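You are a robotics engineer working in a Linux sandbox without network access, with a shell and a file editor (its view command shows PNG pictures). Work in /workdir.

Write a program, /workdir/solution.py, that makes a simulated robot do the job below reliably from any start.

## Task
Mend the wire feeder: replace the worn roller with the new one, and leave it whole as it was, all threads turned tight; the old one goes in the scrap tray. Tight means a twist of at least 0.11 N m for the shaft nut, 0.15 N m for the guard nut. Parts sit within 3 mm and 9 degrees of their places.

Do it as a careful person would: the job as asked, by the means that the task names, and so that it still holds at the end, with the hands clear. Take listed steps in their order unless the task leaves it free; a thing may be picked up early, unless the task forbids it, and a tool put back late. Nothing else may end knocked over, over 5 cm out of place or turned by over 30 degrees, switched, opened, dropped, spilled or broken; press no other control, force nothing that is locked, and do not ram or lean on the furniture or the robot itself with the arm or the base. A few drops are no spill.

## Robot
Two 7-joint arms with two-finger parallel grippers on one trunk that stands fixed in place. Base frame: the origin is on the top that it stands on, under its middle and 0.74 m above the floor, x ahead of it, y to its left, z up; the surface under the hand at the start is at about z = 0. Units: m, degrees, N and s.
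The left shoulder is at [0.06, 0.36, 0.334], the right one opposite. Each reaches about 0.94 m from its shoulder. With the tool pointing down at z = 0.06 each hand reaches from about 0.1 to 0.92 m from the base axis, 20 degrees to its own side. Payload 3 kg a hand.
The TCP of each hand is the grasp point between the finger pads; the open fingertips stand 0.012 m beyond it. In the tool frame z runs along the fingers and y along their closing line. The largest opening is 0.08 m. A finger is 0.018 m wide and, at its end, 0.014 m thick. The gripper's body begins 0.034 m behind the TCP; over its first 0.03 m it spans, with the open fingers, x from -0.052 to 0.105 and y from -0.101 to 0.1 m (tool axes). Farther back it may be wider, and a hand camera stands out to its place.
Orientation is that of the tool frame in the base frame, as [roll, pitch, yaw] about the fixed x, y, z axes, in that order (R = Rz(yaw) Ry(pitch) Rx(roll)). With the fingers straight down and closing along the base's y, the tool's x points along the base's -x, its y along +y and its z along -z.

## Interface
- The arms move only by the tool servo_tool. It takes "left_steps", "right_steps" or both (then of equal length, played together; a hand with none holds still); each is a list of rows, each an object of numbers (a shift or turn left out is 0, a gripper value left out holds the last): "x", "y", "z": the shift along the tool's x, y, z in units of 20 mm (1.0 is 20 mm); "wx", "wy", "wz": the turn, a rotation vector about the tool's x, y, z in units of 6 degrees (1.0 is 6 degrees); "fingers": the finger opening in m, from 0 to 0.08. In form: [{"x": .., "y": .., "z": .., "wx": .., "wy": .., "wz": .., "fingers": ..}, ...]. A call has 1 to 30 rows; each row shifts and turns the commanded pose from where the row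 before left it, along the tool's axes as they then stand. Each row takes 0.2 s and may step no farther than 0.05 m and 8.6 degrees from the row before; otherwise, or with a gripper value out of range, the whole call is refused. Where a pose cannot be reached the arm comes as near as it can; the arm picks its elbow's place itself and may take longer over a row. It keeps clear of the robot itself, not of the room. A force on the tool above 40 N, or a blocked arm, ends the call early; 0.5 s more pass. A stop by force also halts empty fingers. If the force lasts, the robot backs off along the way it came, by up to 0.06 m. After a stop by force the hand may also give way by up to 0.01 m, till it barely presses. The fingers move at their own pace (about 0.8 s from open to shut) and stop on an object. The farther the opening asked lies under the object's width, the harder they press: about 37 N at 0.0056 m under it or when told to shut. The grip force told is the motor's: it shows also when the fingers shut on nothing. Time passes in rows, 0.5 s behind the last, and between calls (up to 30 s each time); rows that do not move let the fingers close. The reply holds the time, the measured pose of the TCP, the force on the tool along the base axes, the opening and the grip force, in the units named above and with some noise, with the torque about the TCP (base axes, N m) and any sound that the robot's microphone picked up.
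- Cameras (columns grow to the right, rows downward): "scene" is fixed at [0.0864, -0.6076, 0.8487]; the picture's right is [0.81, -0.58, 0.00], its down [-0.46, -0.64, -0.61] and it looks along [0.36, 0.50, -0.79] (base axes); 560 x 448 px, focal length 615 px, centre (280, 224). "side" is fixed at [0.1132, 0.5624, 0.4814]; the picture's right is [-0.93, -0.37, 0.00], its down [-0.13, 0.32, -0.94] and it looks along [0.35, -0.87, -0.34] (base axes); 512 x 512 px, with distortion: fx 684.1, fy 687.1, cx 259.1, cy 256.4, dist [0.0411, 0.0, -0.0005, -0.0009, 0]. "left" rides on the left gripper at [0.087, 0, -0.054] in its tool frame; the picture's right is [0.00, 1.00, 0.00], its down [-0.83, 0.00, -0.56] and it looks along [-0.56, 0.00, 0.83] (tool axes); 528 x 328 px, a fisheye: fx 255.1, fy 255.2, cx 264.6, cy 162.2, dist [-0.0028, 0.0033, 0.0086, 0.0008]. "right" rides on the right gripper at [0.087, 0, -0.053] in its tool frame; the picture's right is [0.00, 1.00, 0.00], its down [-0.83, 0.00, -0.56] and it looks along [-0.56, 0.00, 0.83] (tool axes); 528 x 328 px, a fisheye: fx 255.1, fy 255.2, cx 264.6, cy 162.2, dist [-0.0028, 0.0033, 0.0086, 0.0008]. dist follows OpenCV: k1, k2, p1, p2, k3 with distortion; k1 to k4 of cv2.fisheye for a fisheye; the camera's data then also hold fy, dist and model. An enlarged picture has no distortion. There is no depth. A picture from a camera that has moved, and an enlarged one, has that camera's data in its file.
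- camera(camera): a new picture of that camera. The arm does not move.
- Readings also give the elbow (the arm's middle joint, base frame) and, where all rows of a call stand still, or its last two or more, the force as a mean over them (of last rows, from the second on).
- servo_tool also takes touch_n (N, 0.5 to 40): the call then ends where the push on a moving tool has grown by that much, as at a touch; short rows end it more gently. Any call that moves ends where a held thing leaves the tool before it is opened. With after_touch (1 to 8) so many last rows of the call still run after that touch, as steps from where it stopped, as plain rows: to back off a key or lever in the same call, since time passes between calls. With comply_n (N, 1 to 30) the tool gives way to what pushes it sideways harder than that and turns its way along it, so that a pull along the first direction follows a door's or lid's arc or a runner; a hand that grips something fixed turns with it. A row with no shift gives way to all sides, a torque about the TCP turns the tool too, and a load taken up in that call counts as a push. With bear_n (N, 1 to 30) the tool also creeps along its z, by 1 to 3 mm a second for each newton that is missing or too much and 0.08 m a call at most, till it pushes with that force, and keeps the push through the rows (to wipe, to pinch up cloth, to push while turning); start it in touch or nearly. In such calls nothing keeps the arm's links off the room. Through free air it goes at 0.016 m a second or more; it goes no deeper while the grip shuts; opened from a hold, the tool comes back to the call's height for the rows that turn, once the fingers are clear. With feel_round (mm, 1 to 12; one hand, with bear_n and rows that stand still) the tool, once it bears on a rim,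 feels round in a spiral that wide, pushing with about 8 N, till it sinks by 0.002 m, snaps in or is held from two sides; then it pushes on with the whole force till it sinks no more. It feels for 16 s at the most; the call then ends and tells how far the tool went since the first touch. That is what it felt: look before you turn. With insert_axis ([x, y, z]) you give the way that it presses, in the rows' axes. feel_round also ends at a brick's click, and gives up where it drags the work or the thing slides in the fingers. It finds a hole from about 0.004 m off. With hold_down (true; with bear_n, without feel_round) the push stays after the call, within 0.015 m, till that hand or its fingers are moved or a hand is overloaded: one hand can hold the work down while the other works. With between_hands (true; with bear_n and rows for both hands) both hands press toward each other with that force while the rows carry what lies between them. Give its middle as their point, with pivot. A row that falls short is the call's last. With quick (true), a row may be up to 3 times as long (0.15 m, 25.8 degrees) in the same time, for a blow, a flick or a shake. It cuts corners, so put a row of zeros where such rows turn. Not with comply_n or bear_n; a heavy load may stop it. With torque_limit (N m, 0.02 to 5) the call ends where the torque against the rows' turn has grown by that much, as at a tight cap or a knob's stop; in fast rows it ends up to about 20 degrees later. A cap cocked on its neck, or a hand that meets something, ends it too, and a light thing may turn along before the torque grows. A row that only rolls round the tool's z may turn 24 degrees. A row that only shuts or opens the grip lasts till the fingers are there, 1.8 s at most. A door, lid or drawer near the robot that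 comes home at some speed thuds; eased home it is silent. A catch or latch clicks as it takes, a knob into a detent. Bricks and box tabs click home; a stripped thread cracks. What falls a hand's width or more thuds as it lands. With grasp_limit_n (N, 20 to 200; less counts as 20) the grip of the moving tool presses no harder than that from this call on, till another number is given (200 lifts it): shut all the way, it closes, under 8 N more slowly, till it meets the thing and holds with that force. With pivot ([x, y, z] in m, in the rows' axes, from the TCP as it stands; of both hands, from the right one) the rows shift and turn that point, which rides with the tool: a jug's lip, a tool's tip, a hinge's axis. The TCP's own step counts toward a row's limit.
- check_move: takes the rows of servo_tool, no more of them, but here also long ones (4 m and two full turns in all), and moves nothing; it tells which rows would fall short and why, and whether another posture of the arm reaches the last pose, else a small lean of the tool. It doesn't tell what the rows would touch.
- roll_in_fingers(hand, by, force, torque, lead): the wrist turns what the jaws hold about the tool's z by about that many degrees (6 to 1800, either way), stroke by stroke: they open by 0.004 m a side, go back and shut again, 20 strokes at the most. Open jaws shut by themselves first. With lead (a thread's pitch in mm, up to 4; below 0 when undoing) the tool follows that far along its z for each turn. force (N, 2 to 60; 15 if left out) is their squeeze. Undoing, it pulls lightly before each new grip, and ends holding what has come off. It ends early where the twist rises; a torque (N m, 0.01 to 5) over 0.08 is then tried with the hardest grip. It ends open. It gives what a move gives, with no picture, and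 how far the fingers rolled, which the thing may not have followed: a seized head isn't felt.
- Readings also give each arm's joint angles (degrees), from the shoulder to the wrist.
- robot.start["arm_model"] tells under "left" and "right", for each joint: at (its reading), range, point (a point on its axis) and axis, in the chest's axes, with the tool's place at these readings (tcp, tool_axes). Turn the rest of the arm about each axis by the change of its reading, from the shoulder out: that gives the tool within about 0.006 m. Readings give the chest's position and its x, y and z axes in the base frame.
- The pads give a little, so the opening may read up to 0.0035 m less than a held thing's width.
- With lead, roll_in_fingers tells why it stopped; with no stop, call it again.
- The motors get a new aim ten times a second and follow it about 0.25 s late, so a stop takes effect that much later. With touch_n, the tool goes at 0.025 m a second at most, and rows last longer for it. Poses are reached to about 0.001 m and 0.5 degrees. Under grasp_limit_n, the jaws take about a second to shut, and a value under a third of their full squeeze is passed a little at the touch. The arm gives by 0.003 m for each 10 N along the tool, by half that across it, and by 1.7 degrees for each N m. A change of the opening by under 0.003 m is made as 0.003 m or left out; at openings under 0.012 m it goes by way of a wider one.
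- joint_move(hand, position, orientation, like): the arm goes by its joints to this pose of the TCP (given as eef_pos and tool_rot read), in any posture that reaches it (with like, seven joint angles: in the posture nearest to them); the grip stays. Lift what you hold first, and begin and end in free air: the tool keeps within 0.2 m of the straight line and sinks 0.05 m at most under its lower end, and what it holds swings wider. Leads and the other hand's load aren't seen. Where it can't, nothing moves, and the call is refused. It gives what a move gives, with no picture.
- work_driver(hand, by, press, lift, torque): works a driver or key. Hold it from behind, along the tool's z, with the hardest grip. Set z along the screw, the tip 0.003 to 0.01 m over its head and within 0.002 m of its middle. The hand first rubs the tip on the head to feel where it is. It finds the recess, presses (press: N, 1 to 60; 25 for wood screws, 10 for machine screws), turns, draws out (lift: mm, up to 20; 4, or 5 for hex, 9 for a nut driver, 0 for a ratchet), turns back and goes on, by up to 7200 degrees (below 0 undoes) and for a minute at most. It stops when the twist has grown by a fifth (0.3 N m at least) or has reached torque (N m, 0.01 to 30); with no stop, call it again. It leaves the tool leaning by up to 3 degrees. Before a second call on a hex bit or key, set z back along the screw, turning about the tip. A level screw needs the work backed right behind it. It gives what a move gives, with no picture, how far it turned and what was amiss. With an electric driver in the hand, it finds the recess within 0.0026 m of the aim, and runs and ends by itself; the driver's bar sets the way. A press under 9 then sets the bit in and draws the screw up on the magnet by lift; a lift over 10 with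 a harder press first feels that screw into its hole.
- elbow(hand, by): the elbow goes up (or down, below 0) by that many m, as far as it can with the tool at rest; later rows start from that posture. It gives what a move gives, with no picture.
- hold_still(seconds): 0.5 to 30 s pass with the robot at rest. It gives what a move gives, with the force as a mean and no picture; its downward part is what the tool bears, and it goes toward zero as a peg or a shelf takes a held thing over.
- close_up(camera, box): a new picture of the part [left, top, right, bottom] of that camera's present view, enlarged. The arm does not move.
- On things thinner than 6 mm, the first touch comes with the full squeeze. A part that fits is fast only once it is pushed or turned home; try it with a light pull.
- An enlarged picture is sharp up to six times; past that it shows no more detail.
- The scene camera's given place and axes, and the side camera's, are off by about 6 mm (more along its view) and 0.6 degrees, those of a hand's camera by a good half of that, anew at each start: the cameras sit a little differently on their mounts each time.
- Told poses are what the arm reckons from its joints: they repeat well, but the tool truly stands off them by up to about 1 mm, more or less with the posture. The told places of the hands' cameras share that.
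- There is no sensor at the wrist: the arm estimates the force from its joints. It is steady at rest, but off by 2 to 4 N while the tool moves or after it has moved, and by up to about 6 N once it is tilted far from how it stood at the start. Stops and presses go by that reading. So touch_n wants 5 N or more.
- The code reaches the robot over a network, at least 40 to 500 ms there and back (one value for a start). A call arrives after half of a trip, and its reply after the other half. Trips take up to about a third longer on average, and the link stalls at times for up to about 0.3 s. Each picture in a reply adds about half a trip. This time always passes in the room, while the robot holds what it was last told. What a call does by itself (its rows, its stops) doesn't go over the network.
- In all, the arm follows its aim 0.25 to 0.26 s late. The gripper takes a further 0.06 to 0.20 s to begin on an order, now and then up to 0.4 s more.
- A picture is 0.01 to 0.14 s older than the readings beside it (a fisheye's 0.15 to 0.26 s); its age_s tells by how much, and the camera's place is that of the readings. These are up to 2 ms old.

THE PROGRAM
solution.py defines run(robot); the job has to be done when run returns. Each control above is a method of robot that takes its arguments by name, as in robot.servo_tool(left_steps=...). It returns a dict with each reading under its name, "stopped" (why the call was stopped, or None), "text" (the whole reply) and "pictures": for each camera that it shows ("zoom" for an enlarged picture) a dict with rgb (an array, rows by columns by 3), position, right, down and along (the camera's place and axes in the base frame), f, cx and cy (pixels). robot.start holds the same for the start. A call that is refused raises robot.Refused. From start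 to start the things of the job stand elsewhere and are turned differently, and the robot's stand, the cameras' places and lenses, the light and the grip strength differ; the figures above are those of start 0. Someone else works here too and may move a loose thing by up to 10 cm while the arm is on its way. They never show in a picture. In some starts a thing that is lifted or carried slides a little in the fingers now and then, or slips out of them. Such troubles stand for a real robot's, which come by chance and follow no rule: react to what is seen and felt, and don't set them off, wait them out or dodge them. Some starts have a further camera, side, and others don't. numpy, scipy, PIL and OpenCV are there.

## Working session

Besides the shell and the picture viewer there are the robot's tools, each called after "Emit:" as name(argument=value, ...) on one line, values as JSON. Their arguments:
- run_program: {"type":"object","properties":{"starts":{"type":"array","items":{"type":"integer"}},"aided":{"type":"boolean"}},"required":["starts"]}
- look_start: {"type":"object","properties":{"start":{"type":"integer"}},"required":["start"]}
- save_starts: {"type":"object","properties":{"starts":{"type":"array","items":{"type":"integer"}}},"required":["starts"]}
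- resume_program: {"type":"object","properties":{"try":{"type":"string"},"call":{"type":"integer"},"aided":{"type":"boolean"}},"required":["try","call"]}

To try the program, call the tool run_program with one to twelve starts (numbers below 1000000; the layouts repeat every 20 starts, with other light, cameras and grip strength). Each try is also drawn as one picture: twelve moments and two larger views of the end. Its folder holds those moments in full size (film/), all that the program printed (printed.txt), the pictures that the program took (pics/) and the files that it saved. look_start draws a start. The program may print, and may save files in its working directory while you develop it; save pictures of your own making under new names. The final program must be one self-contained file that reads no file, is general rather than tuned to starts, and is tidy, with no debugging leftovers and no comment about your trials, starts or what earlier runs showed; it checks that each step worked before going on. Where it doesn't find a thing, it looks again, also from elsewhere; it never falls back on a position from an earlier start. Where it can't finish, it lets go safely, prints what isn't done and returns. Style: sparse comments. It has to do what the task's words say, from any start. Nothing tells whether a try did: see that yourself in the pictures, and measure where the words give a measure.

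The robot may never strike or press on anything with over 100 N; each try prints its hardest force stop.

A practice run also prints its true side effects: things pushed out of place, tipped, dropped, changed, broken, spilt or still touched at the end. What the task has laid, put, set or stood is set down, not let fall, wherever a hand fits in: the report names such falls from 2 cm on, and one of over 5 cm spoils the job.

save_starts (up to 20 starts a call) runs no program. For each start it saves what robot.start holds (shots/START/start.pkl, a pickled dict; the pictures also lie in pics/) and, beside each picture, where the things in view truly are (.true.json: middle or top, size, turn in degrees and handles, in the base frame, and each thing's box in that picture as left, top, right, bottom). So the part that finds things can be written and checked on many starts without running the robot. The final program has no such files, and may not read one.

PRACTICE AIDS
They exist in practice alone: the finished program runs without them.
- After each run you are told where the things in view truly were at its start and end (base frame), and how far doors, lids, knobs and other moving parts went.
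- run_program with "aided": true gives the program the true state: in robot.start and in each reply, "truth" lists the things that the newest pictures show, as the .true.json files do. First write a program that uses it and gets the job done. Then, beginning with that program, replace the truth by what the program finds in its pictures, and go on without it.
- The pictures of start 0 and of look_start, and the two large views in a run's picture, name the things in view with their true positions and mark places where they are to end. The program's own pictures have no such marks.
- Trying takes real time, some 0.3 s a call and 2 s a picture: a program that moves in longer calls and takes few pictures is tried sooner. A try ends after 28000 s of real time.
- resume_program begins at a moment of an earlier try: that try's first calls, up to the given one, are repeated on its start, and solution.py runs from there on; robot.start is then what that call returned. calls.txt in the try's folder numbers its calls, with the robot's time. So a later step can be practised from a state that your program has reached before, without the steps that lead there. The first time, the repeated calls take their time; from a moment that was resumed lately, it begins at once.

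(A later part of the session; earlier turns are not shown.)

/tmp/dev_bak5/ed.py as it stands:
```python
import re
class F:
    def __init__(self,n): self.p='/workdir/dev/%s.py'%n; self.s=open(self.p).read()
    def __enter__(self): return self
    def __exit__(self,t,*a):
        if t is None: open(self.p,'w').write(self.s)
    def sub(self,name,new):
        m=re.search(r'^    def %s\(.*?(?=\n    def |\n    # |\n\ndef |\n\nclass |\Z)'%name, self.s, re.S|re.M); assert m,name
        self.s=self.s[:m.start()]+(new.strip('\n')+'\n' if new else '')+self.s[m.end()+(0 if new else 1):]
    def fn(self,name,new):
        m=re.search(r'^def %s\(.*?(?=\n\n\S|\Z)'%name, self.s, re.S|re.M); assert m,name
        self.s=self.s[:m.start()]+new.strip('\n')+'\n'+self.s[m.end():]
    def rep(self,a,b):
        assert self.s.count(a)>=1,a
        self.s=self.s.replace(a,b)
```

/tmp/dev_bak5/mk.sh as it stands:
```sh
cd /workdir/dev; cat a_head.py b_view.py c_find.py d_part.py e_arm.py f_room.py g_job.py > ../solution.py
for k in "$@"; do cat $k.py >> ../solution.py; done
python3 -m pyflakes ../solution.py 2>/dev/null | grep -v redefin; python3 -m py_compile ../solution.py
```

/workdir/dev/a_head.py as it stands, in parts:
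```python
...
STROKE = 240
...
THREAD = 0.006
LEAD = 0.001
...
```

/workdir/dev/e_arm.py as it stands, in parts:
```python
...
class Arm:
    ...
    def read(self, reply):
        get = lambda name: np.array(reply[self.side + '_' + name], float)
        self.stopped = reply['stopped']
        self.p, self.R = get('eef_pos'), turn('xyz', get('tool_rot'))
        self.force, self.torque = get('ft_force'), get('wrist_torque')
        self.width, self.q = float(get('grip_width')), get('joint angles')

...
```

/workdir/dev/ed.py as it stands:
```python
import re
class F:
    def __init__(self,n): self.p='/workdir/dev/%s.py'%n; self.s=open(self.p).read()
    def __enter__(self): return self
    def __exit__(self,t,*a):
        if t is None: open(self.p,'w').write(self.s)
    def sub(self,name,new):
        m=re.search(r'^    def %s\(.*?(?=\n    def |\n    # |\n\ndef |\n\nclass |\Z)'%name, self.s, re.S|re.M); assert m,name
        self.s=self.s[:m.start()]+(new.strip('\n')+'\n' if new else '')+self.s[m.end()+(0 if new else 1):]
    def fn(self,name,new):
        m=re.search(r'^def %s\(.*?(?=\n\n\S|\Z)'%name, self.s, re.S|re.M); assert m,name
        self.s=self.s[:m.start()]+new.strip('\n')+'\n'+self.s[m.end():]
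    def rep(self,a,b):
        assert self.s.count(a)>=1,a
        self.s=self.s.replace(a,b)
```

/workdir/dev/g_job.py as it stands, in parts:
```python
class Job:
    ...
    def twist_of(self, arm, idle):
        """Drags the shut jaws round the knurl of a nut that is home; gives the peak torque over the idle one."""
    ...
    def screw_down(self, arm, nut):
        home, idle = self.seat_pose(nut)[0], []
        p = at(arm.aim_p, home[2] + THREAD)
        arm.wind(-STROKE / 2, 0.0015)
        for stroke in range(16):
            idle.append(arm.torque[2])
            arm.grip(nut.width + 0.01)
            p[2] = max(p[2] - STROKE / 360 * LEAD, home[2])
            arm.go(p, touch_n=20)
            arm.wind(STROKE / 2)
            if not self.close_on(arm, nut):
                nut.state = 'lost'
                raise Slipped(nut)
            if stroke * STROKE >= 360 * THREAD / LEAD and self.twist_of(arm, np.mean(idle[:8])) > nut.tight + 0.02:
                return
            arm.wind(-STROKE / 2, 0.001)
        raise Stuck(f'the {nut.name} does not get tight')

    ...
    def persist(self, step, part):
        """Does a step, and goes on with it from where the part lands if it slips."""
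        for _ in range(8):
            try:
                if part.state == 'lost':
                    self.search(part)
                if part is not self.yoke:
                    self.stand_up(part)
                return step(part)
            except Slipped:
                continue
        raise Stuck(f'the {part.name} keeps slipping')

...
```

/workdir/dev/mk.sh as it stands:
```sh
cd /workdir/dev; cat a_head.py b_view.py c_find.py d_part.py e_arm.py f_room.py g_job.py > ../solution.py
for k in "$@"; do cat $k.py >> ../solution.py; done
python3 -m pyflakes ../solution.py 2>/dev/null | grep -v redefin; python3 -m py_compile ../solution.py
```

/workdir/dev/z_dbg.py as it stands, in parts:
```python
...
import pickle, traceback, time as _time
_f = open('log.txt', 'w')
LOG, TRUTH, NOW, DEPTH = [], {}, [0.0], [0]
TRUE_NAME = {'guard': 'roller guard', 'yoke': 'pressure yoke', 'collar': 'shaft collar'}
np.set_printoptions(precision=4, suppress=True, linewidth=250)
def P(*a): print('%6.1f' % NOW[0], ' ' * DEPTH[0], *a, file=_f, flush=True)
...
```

Emit:
run_program(starts=[500,501,502,503,504,505,506,507,508,509])

```text
start 500: the program ran to its end; ended at 1572 s after 749 calls; force stops 0; side effects: none; picture: runs/062_start500/film.png
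truly, at the start (base frame, m): new roller middle [0.288, -0.252, 0.008], turned 86.0 degrees; shaft collar middle [0.368, -0.13, 0.069], turned -90.0 degrees; pressure yoke middle [0.395, -0.13, 0.06], turned -90.0 degrees; roller guard middle [0.368, -0.13, 0.106], turned -90.0 degrees; shaft nut middle [0.368, -0.13, 0.082], turned -90.0 degrees; guard nut middle [0.368, -0.178, 0.109], turned -90.0 degrees; worn roller middle [0.368, -0.13, 0.057], turned -90.0 degrees; scrap top [0.377, -0.346, 0.004], turned -15.0 degrees; feeder leaflet middle [0.623, -0.209, 0.133], turned -88.0 degrees; spool nut middle [0.38, 0.0, 0.098], turned -90.0 degrees; wire spool middle [0.38, 0.0, 0.068], turned -90.0 degrees; scrap tray middle [0.377, -0.346, 0.015], turned -15.0 degrees; centre disc middle [0.475, 0.27, 0.014], turned 90.0 degrees
truly, at the end (base frame, m): new roller middle [0.368, -0.13, 0.057], turned 180.0 degrees; shaft collar middle [0.368, -0.13, 0.069], turned -108.0 degrees; pressure yoke middle [0.395, -0.13, 0.06], turned -90.0 degrees; roller guard middle [0.367, -0.13, 0.106], turned -90.0 degrees; shaft nut middle [0.368, -0.13, 0.082], turned 27.0 degrees; guard nut middle [0.368, -0.178, 0.108], turned 46.0 degrees; worn roller middle [0.373, -0.348, 0.012], turned -150.0 degrees; scrap top [0.377, -0.346, 0.004], turned -15.0 degrees; spoon leaf middle [0.395, 0.332, 0.034], turned -90.0 degrees; spoon leaf middle [0.325, 0.332, 0.034], turned -90.0 degrees; petal holder middle [0.475, 0.355, 0.019], turned -90.0 degrees; stem sleeve middle [0.265, 0.37, 0.028], turned 90.0 degrees; stem sleeve middle [0.265, 0.315, 0.028], turned 90.0 degrees; stem parts board middle [0.375, 0.315, 0.011], turned -90.0 degrees; centre disc middle [0.475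, 0.27, 0.014], turned 90.0 degrees; stem sleeve middle [0.265, 0.26, 0.028], turned 90.0 degrees
The feeder is mended.

start 501: the program ran to its end; ended at 1098 s after 651 calls; force stops 0; side effects: none; picture: runs/062_start501/film.png
truly, at the start (base frame, m): new roller middle [0.208, -0.195, 0.008], turned -112.0 degrees; shaft collar middle [0.318, -0.23, 0.069], turned -90.0 degrees; pressure yoke middle [0.345, -0.23, 0.06], turned -90.0 degrees; roller guard middle [0.318, -0.23, 0.106], turned -90.0 degrees; shaft nut middle [0.318, -0.23, 0.082], turned -90.0 degrees; guard nut middle [0.318, -0.278, 0.109], turned -90.0 degrees; worn roller middle [0.318, -0.23, 0.057], turned -90.0 degrees; scrap top [0.273, -0.419, 0.004], turned -93.0 degrees; spool nut middle [0.33, -0.1, 0.098], turned -90.0 degrees; feeder leaflet middle [0.58, -0.18, 0.133], turned -94.0 degrees; wire spool middle [0.33, -0.1, 0.068], turned -90.0 degrees; scrap tray middle [0.273, -0.419, 0.015], turned -93.0 degrees; centre disc middle [0.425, 0.17, 0.014], turned 90.0 degrees
truly, at the end (base frame, m): new roller middle [0.318, -0.23, 0.057], turned 180.0 degrees; shaft collar middle [0.319, -0.23, 0.069], turned -90.0 degrees; pressure yoke middle [0.345, -0.23, 0.06], turned -90.0 degrees; roller guard middle [0.318, -0.23, 0.106], turned -90.0 degrees; shaft nut middle [0.318, -0.23, 0.082], turned -99.0 degrees; guard nut middle [0.318, -0.278, 0.108], turned -87.0 degrees; worn roller middle [0.274, -0.417, 0.012], turned 133.0 degrees; scrap top [0.273, -0.419, 0.004], turned -93.0 degrees; flower leaflet middle [0.589, 0.395, 0.133], turned -90.0 degrees; spoon petal middle [0.413, 0.54, 0.049], turned 0.0 degrees; spoon leaf middle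 [0.345, 0.232, 0.034], turned -90.0 degrees; spoon petal middle [0.323, 0.54, 0.049], turned 0.0 degrees; flower stand middle [0.31, 0.395, 0.095], turned -90.0 degrees; petal holder middle [0.425, 0.255, 0.019], turned -90.0 degrees; scrap tray middle [0.273, -0.419, 0.015], turned -93.0 degrees; spoon leaf middle [0.275, 0.232, 0.034], turned -90.0 degrees
The feeder is mended.

start 502: the program ran to its end; ended at 1145 s after 663 calls; force stops 0; side effects: none; picture: runs/062_start502/film.png
truly, at the start (base frame, m): new roller middle [0.257, -0.205, 0.008], turned -129.0 degrees; shaft collar middle [0.368, -0.23, 0.069], turned -90.0 degrees; pressure yoke middle [0.395, -0.23, 0.06], turned -90.0 degrees; roller guard middle [0.368, -0.23, 0.106], turned -90.0 degrees; shaft nut middle [0.368, -0.23, 0.082], turned -90.0 degrees; guard nut middle [0.368, -0.278, 0.109], turned -90.0 degrees; worn roller middle [0.368, -0.23, 0.057], turned -90.0 degrees; scrap top [0.247, -0.44, 0.004], turned 167.0 degrees; spool nut middle [0.38, -0.1, 0.098], turned -90.0 degrees; feeder leaflet middle [0.603, -0.194, 0.133], turned -91.0 degrees; wire spool middle [0.38, -0.1, 0.068], turned -90.0 degrees; centre disc middle [0.475, 0.17, 0.014], turned 90.0 degrees; scrap tray middle [0.247, -0.44, 0.015], turned 167.0 degrees; stem sleeve middle [0.265, 0.16, 0.028], turned 90.0 degrees
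truly, at the end (base frame, m): new roller middle [0.368, -0.23, 0.057], turned -180.0 degrees; shaft collar middle [0.369, -0.23, 0.069], turned -66.0 degrees; pressure yoke middle [0.395, -0.23, 0.06], turned -90.0 degrees; roller guard middle [0.368, -0.23, 0.106], turned -90.0 degrees; shaft nut middle [0.368, -0.23, 0.082], turned 138.0 degrees; guard nut middle [0.368, -0.278, 0.108], turned -96.0 degrees; worn roller middle [0.263, -0.459, 0.012], turned 123.0 degrees; scrap top [0.247, -0.44, 0.004], turned 167.0 degrees; flower stand middle [0.36, 0.395, 0.095], turned -90.0 degrees; flower leaflet middle [0.639, 0.395, 0.133], turned -90.0 degrees; spoon leaf middle [0.395, 0.232, 0.034], turned -90.0 degrees; spoon petal middle [0.463, 0.54, 0.049], turned 0.0 degrees; scrap tray middle [0.247, -0.44, 0.015], turned 167.0 degrees; spoon leaf middle [0.325, 0.232, 0.034], turned -90.0 degrees; petal holder middle [0.475, 0.255, 0.019], turned -90.0 degrees; stem parts board middle [0.375, 0.215, 0.011], turned -90.0 degrees
The feeder is mended.

start 503: the program ran to its end; ended at 908 s after 518 calls; force stops 0; side effects: none; picture: runs/062_start503/film.png
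truly, at the start (base frame, m): new roller middle [0.383, -0.279, 0.008], turned -130.0 degrees; shaft collar middle [0.368, -0.13, 0.069], turned -90.0 degrees; pressure yoke middle [0.395, -0.13, 0.06], turned -90.0 degrees; roller guard middle [0.368, -0.13, 0.106], turned -90.0 degrees; shaft nut middle [0.368, -0.13, 0.082], turned -90.0 degrees; guard nut middle [0.368, -0.178, 0.109], turned -90.0 degrees; worn roller middle [0.368, -0.13, 0.057], turned -90.0 degrees; scrap top [0.235, -0.213, 0.004], turned 22.0 degrees; spool nut middle [0.38, 0.0, 0.098], turned -90.0 degrees; feeder leaflet middle [0.628, -0.114, 0.133], turned -91.0 degrees; wire spool middle [0.38, 0.0, 0.068], turned -90.0 degrees; scrap tray middle [0.235, -0.213, 0.015], turned 22.0 degrees
truly, at the end (base frame, m): new roller middle [0.368, -0.13, 0.057], turned -89.0 degrees; shaft collar middle [0.368, -0.129, 0.069], turned -11.0 degrees; pressure yoke middle [0.395, -0.13, 0.06], turned -90.0 degrees; roller guard middle [0.369, -0.13, 0.106], turned -90.0 degrees; shaft nut middle [0.368, -0.13, 0.082], turned 29.0 degrees; guard nut middle [0.368, -0.178, 0.108], turned -131.0 degrees; worn roller middle [0.235, -0.212, 0.012], turned -108.0 degrees; scrap top [0.235, -0.213, 0.004], turned 22.0 degrees; spoon leaf middle [0.395, 0.332, 0.034], turned -90.0 degrees; spoon leaf middle [0.325, 0.332, 0.034], turned -90.0 degrees; petal holder middle [0.475, 0.355, 0.019], turned -90.0 degrees; stem sleeve middle [0.265, 0.37, 0.028], turned 90.0 degrees; stem sleeve middle [0.265, 0.315, 0.028], turned 90.0 degrees; stem parts board middle [0.375, 0.315, 0.011], turned -90.0 degrees; centre disc middle [0.475, 0.27, 0.014], turned 90.0 degrees; stem sleeve middle [0.265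, 0.26, 0.028], turned 90.0 degrees
The feeder is mended.

start 504: the program ran to its end; ended at 1719 s after 970 calls; force stops 0; side effects: none; picture: runs/062_start504/film.png
truly, at the start (base frame, m): new roller middle [0.468, -0.202, 0.008], turned -10.0 degrees; shaft collar middle [0.368, -0.13, 0.069], turned -90.0 degrees; pressure yoke middle [0.395, -0.13, 0.06], turned -90.0 degrees; roller guard middle [0.368, -0.13, 0.106], turned -90.0 degrees; shaft nut middle [0.368, -0.13, 0.082], turned -90.0 degrees; guard nut middle [0.368, -0.178, 0.109], turned -90.0 degrees; worn roller middle [0.368, -0.13, 0.057], turned -90.0 degrees; scrap top [0.43, -0.354, 0.004], turned -73.0 degrees; spool nut middle [0.38, 0.0, 0.098], turned -90.0 degrees; wire spool middle [0.38, 0.0, 0.068], turned -90.0 degrees; feeder leaflet middle [0.639, -0.111, 0.133], turned -91.0 degrees; scrap tray middle [0.43, -0.354, 0.015], turned -73.0 degrees; centre disc middle [0.475, 0.27, 0.014], turned 90.0 degrees
truly, at the end (base frame, m): new roller middle [0.368, -0.13, 0.057], turned -179.0 degrees; shaft collar middle [0.368, -0.131, 0.069], turned -90.0 degrees; pressure yoke middle [0.395, -0.13, 0.06], turned -90.0 degrees; roller guard middle [0.368, -0.129, 0.106], turned -90.0 degrees; shaft nut middle [0.368, -0.13, 0.082], turned 150.0 degrees; guard nut middle [0.368, -0.178, 0.108], turned 15.0 degrees; worn roller middle [0.429, -0.353, 0.012], turned -27.0 degrees; scrap top [0.43, -0.354, 0.004], turned -73.0 degrees; spoon leaf middle [0.395, 0.332, 0.034], turned -90.0 degrees; spoon leaf middle [0.325, 0.332, 0.034], turned -90.0 degrees; petal holder middle [0.475, 0.355, 0.019], turned -90.0 degrees; stem sleeve middle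 [0.265, 0.37, 0.028], turned 90.0 degrees; stem sleeve middle [0.265, 0.315, 0.028], turned 90.0 degrees; stem parts board middle [0.375, 0.315, 0.011], turned -90.0 degrees; centre disc middle [0.475, 0.27, 0.014], turned 90.0 degrees; stem sleeve middle [0.265, 0.26, 0.028], turned 90.0 degrees
The feeder is mended.

start 505: the program ran to its end; ended at 1106 s after 608 calls; force stops 0; side effects: none; picture: runs/062_start505/film.png
truly, at the start (base frame, m): new roller middle [0.2, -0.186, 0.008], turned -96.0 degrees; shaft collar middle [0.368, -0.13, 0.069], turned -90.0 degrees; pressure yoke middle [0.395, -0.13, 0.06], turned -90.0 degrees; roller guard middle [0.368, -0.13, 0.106], turned -90.0 degrees; shaft nut middle [0.368, -0.13, 0.082], turned -90.0 degrees; guard nut middle [0.368, -0.178, 0.109], turned -90.0 degrees; worn roller middle [0.368, -0.13, 0.057], turned -90.0 degrees; scrap top [0.406, -0.324, 0.004], turned 86.0 degrees; feeder leaflet middle [0.617, -0.069, 0.133], turned -91.0 degrees; spool nut middle [0.38, 0.0, 0.098], turned -90.0 degrees; scrap tray middle [0.406, -0.324, 0.015], turned 86.0 degrees; wire spool middle [0.38, 0.0, 0.068], turned -90.0 degrees
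truly, at the end (base frame, m): new roller middle [0.368, -0.13, 0.057], turned -91.0 degrees; shaft collar middle [0.369, -0.13, 0.069], turned -108.0 degrees; pressure yoke middle [0.395, -0.13, 0.06], turned -91.0 degrees; roller guard middle [0.368, -0.13, 0.106], turned -90.0 degrees; shaft nut middle [0.368, -0.13, 0.082], turned 120.0 degrees; guard nut middle [0.368, -0.178, 0.108], turned -51.0 degrees; worn roller middle [0.406, -0.327, 0.012], turned 144.0 degrees; scrap top [0.406, -0.324, 0.004], turned 86.0 degrees; spoon leaf middle [0.395, 0.332, 0.034], turned -90.0 degrees; petal holder middle [0.475, 0.355, 0.019], turned -90.0 degrees; stem sleeve middle [0.265, 0.37, 0.028], turned 90.0 degrees; stem sleeve middle [0.265, 0.315, 0.028], turned 90.0 degrees; stem parts board middle [0.375, 0.315, 0.011], turned -90.0 degrees; centre disc middle [0.475, 0.27, 0.014], turned 90.0 degrees; stem sleeve middle [0.265, 0.26, 0.028], turned 90.0 degrees; flower stand middle [0.36, 0.495, 0.095], turned -90.0 degrees
The feeder is mended.

start 506: the program ran to its end; ended at 1017 s after 509 calls; force stops 1, the hardest at 40 N; side effects: none; picture: runs/062_start506/film.png
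truly, at the start (base frame, m): new roller middle [0.185, -0.142, 0.008], turned -163.0 degrees; shaft collar middle [0.368, -0.13, 0.069], turned -90.0 degrees; pressure yoke middle [0.395, -0.13, 0.06], turned -90.0 degrees; roller guard middle [0.368, -0.13, 0.106], turned -90.0 degrees; shaft nut middle [0.368, -0.13, 0.082], turned -90.0 degrees; guard nut middle [0.368, -0.178, 0.109], turned -90.0 degrees; worn roller middle [0.368, -0.13, 0.057], turned -90.0 degrees; scrap top [0.357, -0.325, 0.004], turned 48.0 degrees; spool nut middle [0.38, 0.0, 0.098], turned -90.0 degrees; wire spool middle [0.38, 0.0, 0.068], turned -90.0 degrees; feeder leaflet middle [0.587, -0.114, 0.133], turned -77.0 degrees; centre disc middle [0.475, 0.27, 0.014], turned 90.0 degrees; scrap tray middle [0.357, -0.325, 0.015], turned 48.0 degrees; stem sleeve middle [0.265, 0.26, 0.028], turned 90.0 degrees; stem parts board middle [0.375, 0.315, 0.011], turned -90.0 degrees; spoon leaf middle [0.395, 0.332, 0.034], turned -90.0 degrees
truly, at the end (base frame, m): new roller middle [0.368, -0.13, 0.057], turned -89.0 degrees; shaft collar middle [0.369, -0.13, 0.069], turned -90.0 degrees; pressure yoke middle [0.395, -0.13, 0.06], turned -90.0 degrees; roller guard middle [0.368, -0.13, 0.106], turned -90.0 degrees; shaft nut middle [0.368, -0.13, 0.082], turned 28.0 degrees; guard nut middle [0.368, -0.178, 0.108], turned 96.0 degrees; worn roller middle [0.357, -0.324, 0.012], turned 138.0 degrees; scrap top [0.357, -0.325, 0.004], turned 48.0 degrees; spoon leaf middle [0.395, 0.332, 0.034], turned -90.0 degrees; spoon leaf middle [0.325, 0.332, 0.034], turned -90.0 degrees; petal holder middle [0.475, 0.355, 0.019], turned -90.0 degrees; stem sleeve middle [0.265, 0.37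, 0.028], turned 90.0 degrees; stem sleeve middle [0.265, 0.315, 0.028], turned 90.0 degrees; stem parts board middle [0.375, 0.315, 0.011], turned -90.0 degrees; centre disc middle [0.475, 0.27, 0.014], turned 90.0 degrees; stem sleeve middle [0.265, 0.26, 0.028], turned 90.0 degrees
The feeder is mended.

start 507: the program ran to its end; ended at 847 s after 532 calls; force stops 0; side effects: none; picture: runs/062_start507/film.png
truly, at the start (base frame, m): new roller middle [0.282, -0.353, 0.008], turned 31.0 degrees; shaft collar middle [0.368, -0.13, 0.069], turned -90.0 degrees; pressure yoke middle [0.395, -0.13, 0.06], turned -90.0 degrees; roller guard middle [0.368, -0.13, 0.106], turned -90.0 degrees; shaft nut middle [0.368, -0.13, 0.082], turned -90.0 degrees; guard nut middle [0.368, -0.178, 0.109], turned -90.0 degrees; worn roller middle [0.368, -0.13, 0.057], turned -90.0 degrees; scrap top [0.408, -0.329, 0.004], turned -96.0 degrees; spool nut middle [0.38, 0.0, 0.098], turned -90.0 degrees; wire spool middle [0.38, 0.0, 0.068], turned -90.0 degrees; scrap tray middle [0.408, -0.329, 0.015], turned -96.0 degrees; feeder leaflet middle [0.636, -0.154, 0.133], turned -88.0 degrees
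truly, at the end (base frame, m): new roller middle [0.368, -0.13, 0.057], turned 92.0 degrees; shaft collar middle [0.368, -0.13, 0.069], turned -111.0 degrees; pressure yoke middle [0.395, -0.13, 0.06], turned -90.0 degrees; roller guard middle [0.368, -0.129, 0.106], turned -90.0 degrees; shaft nut middle [0.368, -0.13, 0.082], turned 16.0 degrees; guard nut middle [0.368, -0.178, 0.108], turned -142.0 degrees; worn roller middle [0.408, -0.329, 0.012], turned 144.0 degrees; scrap top [0.408, -0.329, 0.004], turned -96.0 degrees; spoon leaf middle [0.395, 0.332, 0.034], turned -90.0 degrees; spoon leaf middle [0.325, 0.332, 0.034], turned -90.0 degrees; petal holder middle [0.475, 0.355, 0.019], turned -90.0 degrees; stem sleeve middle [0.265, 0.37, 0.028], turned 90.0 degrees; stem sleeve middle [0.265, 0.315, 0.028], turned 90.0 degrees; stem parts board middle [0.375, 0.315, 0.011], turned -90.0 degrees; centre disc middle [0.475, 0.27, 0.014], turned 90.0 degrees; stem sleeve middle [0.265, 0.26, 0.028], turned 90.0 degrees
The feeder is mended.

start 508: the program ran to its end; ended at 854 s after 516 calls; force stops 0; side effects: none; picture: runs/062_start508/film.png
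truly, at the start (base frame, m): new roller middle [0.257, -0.166, 0.008], turned 91.0 degrees; shaft collar middle [0.368, -0.13, 0.069], turned -90.0 degrees; pressure yoke middle [0.395, -0.13, 0.06], turned -90.0 degrees; roller guard middle [0.368, -0.13, 0.106], turned -90.0 degrees; shaft nut middle [0.368, -0.13, 0.082], turned -90.0 degrees; guard nut middle [0.368, -0.178, 0.109], turned -90.0 degrees; worn roller middle [0.368, -0.13, 0.057], turned -90.0 degrees; scrap top [0.43, -0.339, 0.004], turned -88.0 degrees; spool nut middle [0.38, 0.0, 0.098], turned -90.0 degrees; feeder leaflet middle [0.623, -0.002, 0.133], turned -91.0 degrees; wire spool middle [0.38, 0.0, 0.068], turned -90.0 degrees; scrap tray middle [0.43, -0.339, 0.015], turned -88.0 degrees; centre disc middle [0.475, 0.27, 0.014], turned 90.0 degrees; stem sleeve middle [0.265, 0.26, 0.028], turned 90.0 degrees; stem parts board middle [0.375, 0.315, 0.011], turned -90.0 degrees
truly, at the end (base frame, m): new roller middle [0.368, -0.13, 0.057], turned 1.0 degrees; shaft collar middle [0.368, -0.13, 0.069], turned -92.0 degrees; pressure yoke middle [0.395, -0.13, 0.06], turned -90.0 degrees; roller guard middle [0.368, -0.13, 0.106], turned -90.0 degrees; shaft nut middle [0.368, -0.13, 0.082], turned 28.0 degrees; guard nut middle [0.368, -0.178, 0.108], turned 97.0 degrees; worn roller middle [0.425, -0.337, 0.012], turned -28.0 degrees; scrap top [0.43, -0.339, 0.004], turned -88.0 degrees; spoon leaf middle [0.395, 0.332, 0.034], turned -90.0 degrees; petal holder middle [0.475, 0.355, 0.019], turned -90.0 degrees; stem parts board middle [0.375, 0.315, 0.011], turned -90.0 degrees; centre disc middle [0.475, 0.27, 0.014], turned 90.0 degrees; flower stand middle [0.36,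 0.495, 0.095], turned -90.0 degrees; flower leaflet middle [0.639, 0.495, 0.133], turned -90.0 degrees
The feeder is mended.

start 509: the program ran to its end; ended at 1052 s after 618 calls; force stops 0; side effects: none; picture: runs/062_start509/film.png
truly, at the start (base frame, m): new roller middle [0.299, -0.373, 0.008], turned -8.0 degrees; shaft collar middle [0.368, -0.18, 0.069], turned -90.0 degrees; pressure yoke middle [0.395, -0.18, 0.06], turned -90.0 degrees; roller guard middle [0.368, -0.18, 0.106], turned -90.0 degrees; shaft nut middle [0.368, -0.18, 0.082], turned -90.0 degrees; guard nut middle [0.368, -0.228, 0.109], turned -90.0 degrees; worn roller middle [0.368, -0.18, 0.057], turned -90.0 degrees; scrap top [0.482, -0.386, 0.004], turned -58.0 degrees; spool nut middle [0.38, -0.05, 0.098], turned -90.0 degrees; feeder leaflet middle [0.611, -0.084, 0.133], turned -88.0 degrees; wire spool middle [0.38, -0.05, 0.068], turned -90.0 degrees; scrap tray middle [0.482, -0.386, 0.015], turned -58.0 degrees; centre disc middle [0.475, 0.22, 0.014], turned 90.0 degrees
truly, at the end (base frame, m): new roller middle [0.368, -0.18, 0.057], turned 90.0 degrees; shaft collar middle [0.369, -0.18, 0.069], turned -136.0 degrees; pressure yoke middle [0.395, -0.18, 0.06], turned -90.0 degrees; roller guard middle [0.368, -0.18, 0.106], turned -90.0 degrees; shaft nut middle [0.368, -0.18, 0.082], turned -83.0 degrees; guard nut middle [0.368, -0.228, 0.108], turned -2.0 degrees; worn roller middle [0.483, -0.388, 0.012], turned -89.0 degrees; scrap top [0.482, -0.386, 0.004], turned -58.0 degrees; spoon leaf middle [0.395, 0.282, 0.034], turned -90.0 degrees; spoon leaf middle [0.325, 0.282, 0.034], turned -90.0 degrees; petal holder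 middle [0.475, 0.305, 0.019], turned -90.0 degrees; stem sleeve middle [0.265, 0.32, 0.028], turned 90.0 degrees; flower stand middle [0.36, 0.445, 0.095], turned -90.0 degrees; flower leaflet middle [0.639, 0.445, 0.133], turned -90.0 degrees; stem sleeve middle [0.265, 0.265, 0.028], turned 90.0 degrees; stem parts board middle [0.375, 0.265, 0.011], turned -90.0 degrees
The feeder is mended.
```

```bash
cd /workdir; cp solution.py /tmp/solution_062.py; cp -r dev /tmp/dev_bak6; ls runs/062_start504 runs/062_start504/film | head -30; head -c 600 runs/062_start504/calls.txt; echo; cat runs/062*/calls.txt | grep -io "crack\w*\|thud\w*\|click\w*\|left the tool" | sort | uniq -c; for d in runs/062*; do echo $d $(grep -c "left the tool" $d/calls.txt); done
```

```text
runs/062_start504:
calls.txt
film
film.png
pics
printed.txt
solution.py

runs/062_start504/film:
00_0s.png
01_64s.png
02_100s.png
03_169s.png
04_244s.png
05_427s.png
06_586s.png
07_868s.png
08_1014s.png
09_1249s.png
10_1464s.png
11_1719s.png
1 2.6 s servo_tool
2 4.9 s servo_tool
3 6.1 s hold_still
4 6.3 s camera
5 9.5 s servo_tool
6 10.7 s hold_still
7 10.9 s camera
8 14.2 s servo_tool
9 15.4 s hold_still
10 15.8 s camera
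11 17.9 s servo_tool
12 19.1 s hold_still
13 19.3 s close_up
14 22.5 s servo_tool
15 23.7 s hold_still
16 23.9 s close_up
17 27.1 s servo_tool
18 28.3 s hold_still
19 28.5 s close_up
20 34.0 s check_move
21 37.4 s servo_tool
22 38.6 s hold_still
23 38.8 s close_up
24 39.1 s check_move
25 42.2 s servo_tool
26 43.4 s hold_still
27 43.6 s close_up
28 43.9 s check_move
29 49.2 s servo_tool
30 50.4 s hold_still
31 50.
runs/062_start500 0
runs/062_start501 0
runs/062_start502 0
runs/062_start503 0
runs/062_start504 0
runs/062_start505 0
runs/062_start506 0
runs/062_start507 0
runs/062_start508 0
runs/062_start509 0
```

View /workdir/runs/062_start504/film.png

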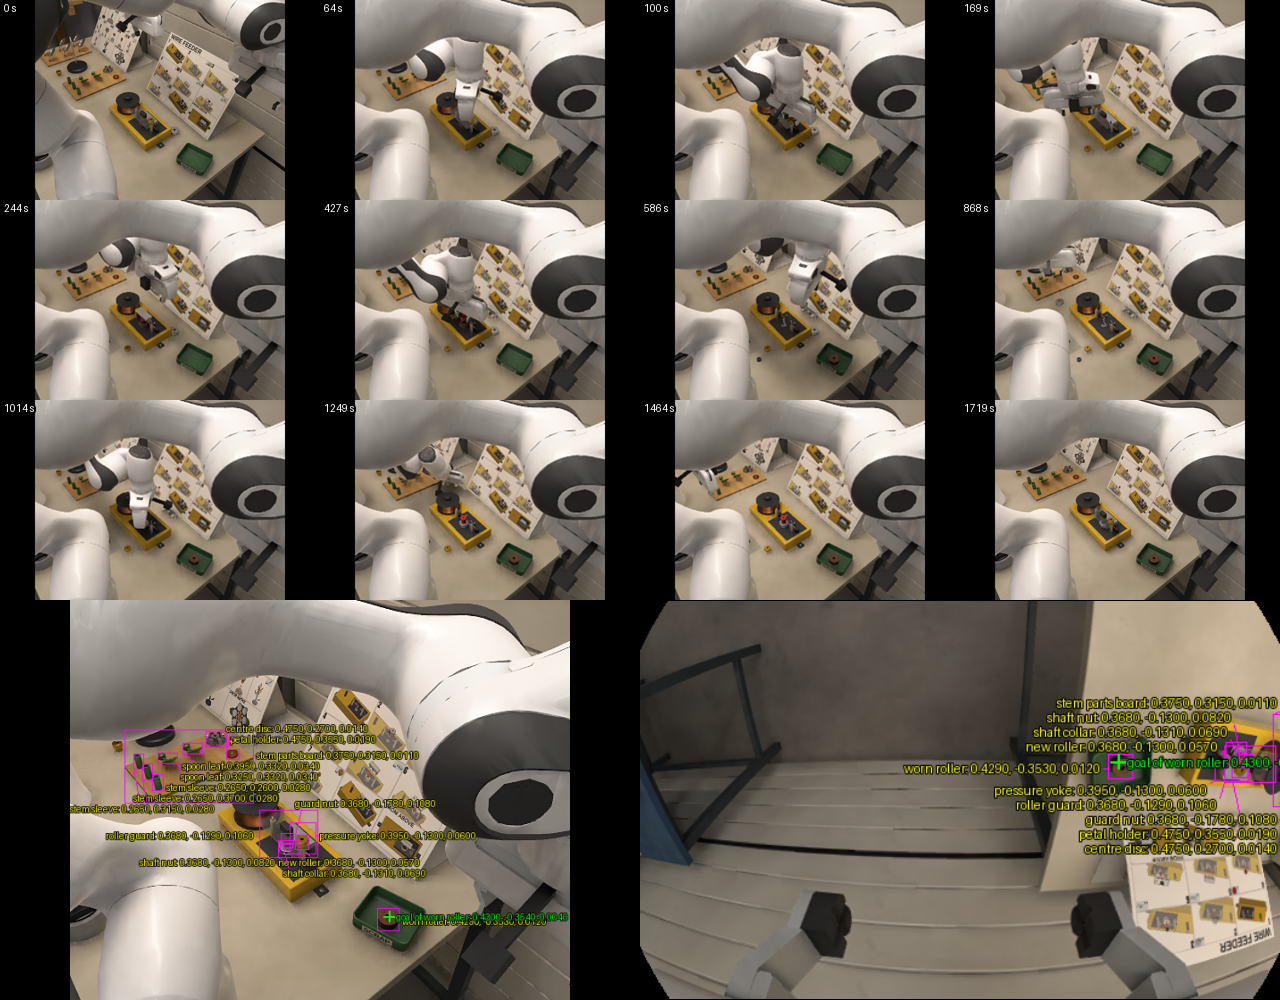

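```bash
cd /workdir; python3 - <<'E'
import sys; sys.path.insert(0,'/workdir/dev')
from ed import F
with F('g_job') as f:
    f.rep("""            if stroke * STROKE >= 360 * THREAD / LEAD and self.twist_of(arm, np.mean(idle[:8])) > nut.tight + 0.02:
                return
""","""            if stroke * STROKE >= 360 * THREAD / LEAD:
                twist = self.twist_of(arm, np.mean(idle[:8]))
                if twist > nut.tight + 0.02:
                    print(f'The {nut.name} is tight at {twist:.2f} N m.')
                    return
""")
    f.rep("""            except Slipped:
                continue
""","""            except Slipped:
                print(f'The {part.name} slipped out of the fingers.')
""")
s=open('/workdir/dev/z_dbg.py').read()
s=s.replace("_f = open('log.txt', 'w')","_f = open('log.txt', 'w')\n_print = print\ndef print(*a, **k):\n    if not (isinstance(a[0], str) and ('slipped out' in a[0] or 'is tight' in a[0])): _print(*a, **k)")
open('/workdir/dev/z_dbg.py','w').write(s)
E
bash dev/mk.sh z_dbg
```

```text
(no output)
```

Emit:
run_program(starts=[500,504,457,458,459,463], aided=true)

```text
start 500: the program ran to its end; ended at 1117 s after 555 calls; force stops 0; side effects: none; picture: runs/063_start500/film.png
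truly, at the start (base frame, m): new roller middle [0.288, -0.252, 0.008], turned 86.0 degrees; shaft collar middle [0.368, -0.13, 0.069], turned -90.0 degrees; pressure yoke middle [0.395, -0.13, 0.06], turned -90.0 degrees; roller guard middle [0.368, -0.13, 0.106], turned -90.0 degrees; shaft nut middle [0.368, -0.13, 0.082], turned -90.0 degrees; guard nut middle [0.368, -0.178, 0.109], turned -90.0 degrees; worn roller middle [0.368, -0.13, 0.057], turned -90.0 degrees; scrap top [0.377, -0.346, 0.004], turned -15.0 degrees; feeder leaflet middle [0.623, -0.209, 0.133], turned -88.0 degrees; spool nut middle [0.38, 0.0, 0.098], turned -90.0 degrees; wire spool middle [0.38, 0.0, 0.068], turned -90.0 degrees; scrap tray middle [0.377, -0.346, 0.015], turned -15.0 degrees; centre disc middle [0.475, 0.27, 0.014], turned 90.0 degrees
truly, at the end (base frame, m): new roller middle [0.368, -0.13, 0.057], turned -180.0 degrees; shaft collar middle [0.368, -0.13, 0.069], turned -108.0 degrees; pressure yoke middle [0.395, -0.13, 0.06], turned -90.0 degrees; roller guard middle [0.368, -0.129, 0.106], turned -90.0 degrees; shaft nut middle [0.368, -0.13, 0.082], turned 27.0 degrees; guard nut middle [0.368, -0.178, 0.108], turned 83.0 degrees; worn roller middle [0.374, -0.347, 0.012], turned -60.0 degrees; scrap top [0.377, -0.346, 0.004], turned -15.0 degrees; spoon leaf middle [0.395, 0.332, 0.034], turned -90.0 degrees; spoon leaf middle [0.325, 0.332, 0.034], turned -90.0 degrees; petal holder middle [0.475, 0.355, 0.019], turned -90.0 degrees; stem sleeve middle [0.265, 0.37, 0.028], turned 90.0 degrees; stem sleeve middle [0.265, 0.315, 0.028], turned 90.0 degrees; stem parts board middle [0.375, 0.315, 0.011], turned -90.0 degrees; centre disc middle [0.475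, 0.27, 0.014], turned 90.0 degrees; stem sleeve middle [0.265, 0.26, 0.028], turned 90.0 degrees
slip yoke z64; found yoke [-73   1   2] t60; The feeder is mended.

start 504: the program ran to its end; ended at 913 s after 522 calls; force stops 1, the hardest at 40 N; side effects: none; picture: runs/063_start504/film.png
truly, at the start (base frame, m): new roller middle [0.468, -0.202, 0.008], turned -10.0 degrees; shaft collar middle [0.368, -0.13, 0.069], turned -90.0 degrees; pressure yoke middle [0.395, -0.13, 0.06], turned -90.0 degrees; roller guard middle [0.368, -0.13, 0.106], turned -90.0 degrees; shaft nut middle [0.368, -0.13, 0.082], turned -90.0 degrees; guard nut middle [0.368, -0.178, 0.109], turned -90.0 degrees; worn roller middle [0.368, -0.13, 0.057], turned -90.0 degrees; scrap top [0.43, -0.354, 0.004], turned -73.0 degrees; spool nut middle [0.38, 0.0, 0.098], turned -90.0 degrees; wire spool middle [0.38, 0.0, 0.068], turned -90.0 degrees; feeder leaflet middle [0.639, -0.111, 0.133], turned -91.0 degrees; scrap tray middle [0.43, -0.354, 0.015], turned -73.0 degrees; centre disc middle [0.475, 0.27, 0.014], turned 90.0 degrees
truly, at the end (base frame, m): new roller middle [0.368, -0.13, 0.057], turned 89.0 degrees; shaft collar middle [0.369, -0.13, 0.069], turned -100.0 degrees; pressure yoke middle [0.395, -0.13, 0.06], turned -90.0 degrees; roller guard middle [0.369, -0.13, 0.106], turned -90.0 degrees; shaft nut middle [0.368, -0.13, 0.082], turned 28.0 degrees; guard nut middle [0.368, -0.178, 0.108], turned 108.0 degrees; worn roller middle [0.429, -0.355, 0.012], turned -17.0 degrees; scrap top [0.43, -0.354, 0.004], turned -73.0 degrees; spoon leaf middle [0.395, 0.332, 0.034], turned -90.0 degrees; spoon leaf middle [0.325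, 0.332, 0.034], turned -90.0 degrees; petal holder middle [0.475, 0.355, 0.019], turned -90.0 degrees; stem sleeve middle [0.265, 0.37, 0.028], turned 90.0 degrees; stem sleeve middle [0.265, 0.315, 0.028], turned 90.0 degrees; stem parts board middle [0.375, 0.315, 0.011], turned -90.0 degrees; centre disc middle [0.475, 0.27, 0.014], turned 90.0 degrees; stem sleeve middle [0.265, 0.26, 0.028], turned 90.0 degrees
found worn roller [  60 -225    4] t0; The feeder is mended.

start 457: the program ran to its end; ended at 810 s after 506 calls; force stops 0; side effects: none; picture: runs/063_start457/film.png
truly, at the start (base frame, m): new roller middle [0.254, -0.222, 0.008], turned -135.0 degrees; shaft collar middle [0.368, -0.13, 0.069], turned -90.0 degrees; pressure yoke middle [0.395, -0.13, 0.06], turned -90.0 degrees; roller guard middle [0.368, -0.13, 0.106], turned -90.0 degrees; shaft nut middle [0.368, -0.13, 0.082], turned -90.0 degrees; guard nut middle [0.368, -0.178, 0.109], turned -90.0 degrees; worn roller middle [0.368, -0.13, 0.057], turned -90.0 degrees; scrap top [0.43, -0.307, 0.004], turned -87.0 degrees; feeder leaflet middle [0.617, -0.051, 0.133], turned -92.0 degrees; scrap tray middle [0.43, -0.307, 0.015], turned -87.0 degrees; spool nut middle [0.38, 0.0, 0.098], turned -90.0 degrees; wire spool middle [0.38, 0.0, 0.068], turned -90.0 degrees; centre disc middle [0.475, 0.27, 0.014], turned 90.0 degrees
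truly, at the end (base frame, m): new roller middle [0.368, -0.13, 0.057], turned -90.0 degrees; shaft collar middle [0.369, -0.13, 0.069], turned -90.0 degrees; pressure yoke middle [0.395, -0.13, 0.06], turned -90.0 degrees; roller guard middle [0.368, -0.13, 0.106], turned -90.0 degrees; shaft nut middle [0.368, -0.13, 0.082], turned 28.0 degrees; guard nut middle [0.368, -0.178, 0.108], turned -129.0 degrees; worn roller middle [0.43, -0.307, 0.012], turned 137.0 degrees; scrap top [0.43, -0.307, 0.004], turned -87.0 degrees; spoon leaf middle [0.395, 0.332, 0.034], turned -90.0 degrees; spoon leaf middle [0.325, 0.332, 0.034], turned -90.0 degrees; petal holder middle [0.475, 0.355, 0.019], turned -90.0 degrees; stem sleeve middle [0.265, 0.37, 0.028], turned 90.0 degrees; stem sleeve middle [0.265, 0.315, 0.028], turned 90.0 degrees; stem parts board middle [0.375, 0.315, 0.011], turned -90.0 degrees; centre disc middle [0.475, 0.27, 0.014], turned 90.0 degrees; stem sleeve middle [0.265, 0.26, 0.028], turned 90.0 degrees
The feeder is mended.

start 458: the program ran to its end; ended at 1121 s after 556 calls; force stops 1, the hardest at 40 N; side effects: none; picture: runs/063_start458/film.png
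truly, at the start (base frame, m): new roller middle [0.266, -0.383, 0.008], turned -179.0 degrees; shaft collar middle [0.368, -0.13, 0.069], turned -90.0 degrees; pressure yoke middle [0.395, -0.13, 0.06], turned -90.0 degrees; roller guard middle [0.368, -0.13, 0.106], turned -90.0 degrees; shaft nut middle [0.368, -0.13, 0.082], turned -90.0 degrees; guard nut middle [0.368, -0.178, 0.109], turned -90.0 degrees; worn roller middle [0.368, -0.13, 0.057], turned -90.0 degrees; scrap top [0.248, -0.228, 0.004], turned -90.0 degrees; spool nut middle [0.38, 0.0, 0.098], turned -90.0 degrees; wire spool middle [0.38, 0.0, 0.068], turned -90.0 degrees; feeder leaflet middle [0.591, -0.202, 0.133], turned -89.0 degrees
truly, at the end (base frame, m): new roller middle [0.368, -0.13, 0.057], turned -179.0 degrees; shaft collar middle [0.369, -0.13, 0.069], turned -46.0 degrees; pressure yoke middle [0.395, -0.13, 0.06], turned -90.0 degrees; roller guard middle [0.368, -0.13, 0.106], turned -90.0 degrees; shaft nut middle [0.368, -0.13, 0.082], turned 32.0 degrees; guard nut middle [0.368, -0.178, 0.108], turned 95.0 degrees; worn roller middle [0.246, -0.228, 0.012], turned -137.0 degrees; scrap top [0.248, -0.228, 0.004], turned -90.0 degrees; spoon leaf middle [0.395, 0.332, 0.034], turned -90.0 degrees; spoon leaf middle [0.325, 0.332, 0.034], turned -90.0 degrees; petal holder middle [0.475, 0.355, 0.019], turned -90.0 degrees; stem parts board middle [0.375, 0.315, 0.011], turned -90.0 degrees; centre disc middle [0.475, 0.27, 0.014], turned 90.0 degrees; stem sleeve middle [0.265, 0.26, 0.028], turned 90.0 degrees; flower stand middle [0.36, 0.495, 0.095], turned -90.0 degrees; flower leaflet middle [0.639, 0.495, 0.133], turned -90.0 degrees
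The feeder is mended.

start 459: the program ran to its end; ended at 944 s after 514 calls; force stops 1, the hardest at 40 N; side effects: none; picture: runs/063_start459/film.png
truly, at the start (base frame, m): new roller middle [0.275, -0.358, 0.008], turned 116.0 degrees; shaft collar middle [0.368, -0.13, 0.069], turned -90.0 degrees; pressure yoke middle [0.395, -0.13, 0.06], turned -90.0 degrees; roller guard middle [0.368, -0.13, 0.106], turned -90.0 degrees; shaft nut middle [0.368, -0.13, 0.082], turned -90.0 degrees; guard nut middle [0.368, -0.178, 0.109], turned -90.0 degrees; worn roller middle [0.368, -0.13, 0.057], turned -90.0 degrees; scrap top [0.378, -0.349, 0.004], turned 79.0 degrees; feeder leaflet middle [0.557, -0.098, 0.133], turned -92.0 degrees; spool nut middle [0.38, 0.0, 0.098], turned -90.0 degrees; wire spool middle [0.38, 0.0, 0.068], turned -90.0 degrees; scrap tray middle [0.378, -0.349, 0.015], turned 79.0 degrees
truly, at the end (base frame, m): new roller middle [0.368, -0.13, 0.057], turned -180.0 degrees; shaft collar middle [0.368, -0.13, 0.069], turned -102.0 degrees; pressure yoke middle [0.395, -0.13, 0.06], turned -90.0 degrees; roller guard middle [0.368, -0.13, 0.106], turned -90.0 degrees; shaft nut middle [0.368, -0.13, 0.082], turned 27.0 degrees; guard nut middle [0.368, -0.178, 0.108], turned -139.0 degrees; worn roller middle [0.376, -0.349, 0.012], turned -54.0 degrees; scrap top [0.378, -0.349, 0.004], turned 79.0 degrees; spoon leaf middle [0.395, 0.332, 0.034], turned -90.0 degrees; petal holder middle [0.475, 0.355, 0.019], turned -90.0 degrees; stem parts board middle [0.375, 0.315, 0.011], turned -90.0 degrees; centre disc middle [0.475, 0.27, 0.014], turned 90.0 degrees; flower stand middle [0.36,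 0.495, 0.095], turned -90.0 degrees; flower leaflet middle [0.639, 0.495, 0.133], turned -90.0 degrees
The feeder is mended.

start 463: the program ran to its end; ended at 451 s after 225 calls; force stops 0; side effects: none; picture: runs/063_start463/film.png
truly, at the start (base frame, m): new roller middle [0.383, -0.279, 0.008], turned -130.0 degrees; shaft collar middle [0.368, -0.13, 0.069], turned -90.0 degrees; pressure yoke middle [0.395, -0.13, 0.06], turned -90.0 degrees; roller guard middle [0.368, -0.13, 0.106], turned -90.0 degrees; shaft nut middle [0.368, -0.13, 0.082], turned -90.0 degrees; guard nut middle [0.368, -0.178, 0.109], turned -90.0 degrees; worn roller middle [0.368, -0.13, 0.057], turned -90.0 degrees; scrap top [0.235, -0.213, 0.004], turned 22.0 degrees; feeder leaflet middle [0.628, -0.114, 0.133], turned -91.0 degrees; scrap tray middle [0.235, -0.213, 0.015], turned 22.0 degrees; spool nut middle [0.38, 0.0, 0.098], turned -90.0 degrees; wire spool middle [0.38, 0.0, 0.068], turned -90.0 degrees
truly, at the end (base frame, m): new roller middle [0.383, -0.279, 0.008], turned -130.0 degrees; shaft collar middle [0.315, 0.15, 0.004], turned -60.0 degrees; pressure yoke middle [0.299, -0.088, 0.015], turned 90.0 degrees; roller guard middle [0.226, -0.002, 0.011], turned -90.0 degrees; shaft nut middle [0.17, -0.138, 0.009], turned 30.0 degrees; guard nut middle [0.226, -0.107, 0.01], turned -99.0 degrees; worn roller middle [0.287, -0.157, 0.018], turned 24.0 degrees; scrap top [0.232, -0.215, 0.004], turned 24.0 degrees; spoon leaf middle [0.395, 0.332, 0.034], turned -90.0 degrees; spoon leaf middle [0.325, 0.332, 0.034], turned -90.0 degrees; petal holder middle [0.475, 0.355, 0.019], turned -90.0 degrees; stem sleeve middle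 [0.265, 0.37, 0.028], turned 90.0 degrees; stem sleeve middle [0.265, 0.315, 0.028], turned 90.0 degrees; stem parts board middle [0.375, 0.315, 0.011], turned -90.0 degrees; centre disc middle [0.475, 0.27, 0.014], turned 90.0 degrees; stem sleeve middle [0.265, 0.26, 0.028], turned 90.0 degrees
slip worn roller z65; found worn roller [-84 -19  17] t89; Stopped: the worn roller is out of reach. Not done: fit the new roller, fit the collar, fit the shaft nut, fit the yoke, fit the guard, fit the guard nut, put the worn roller in the tray.
```

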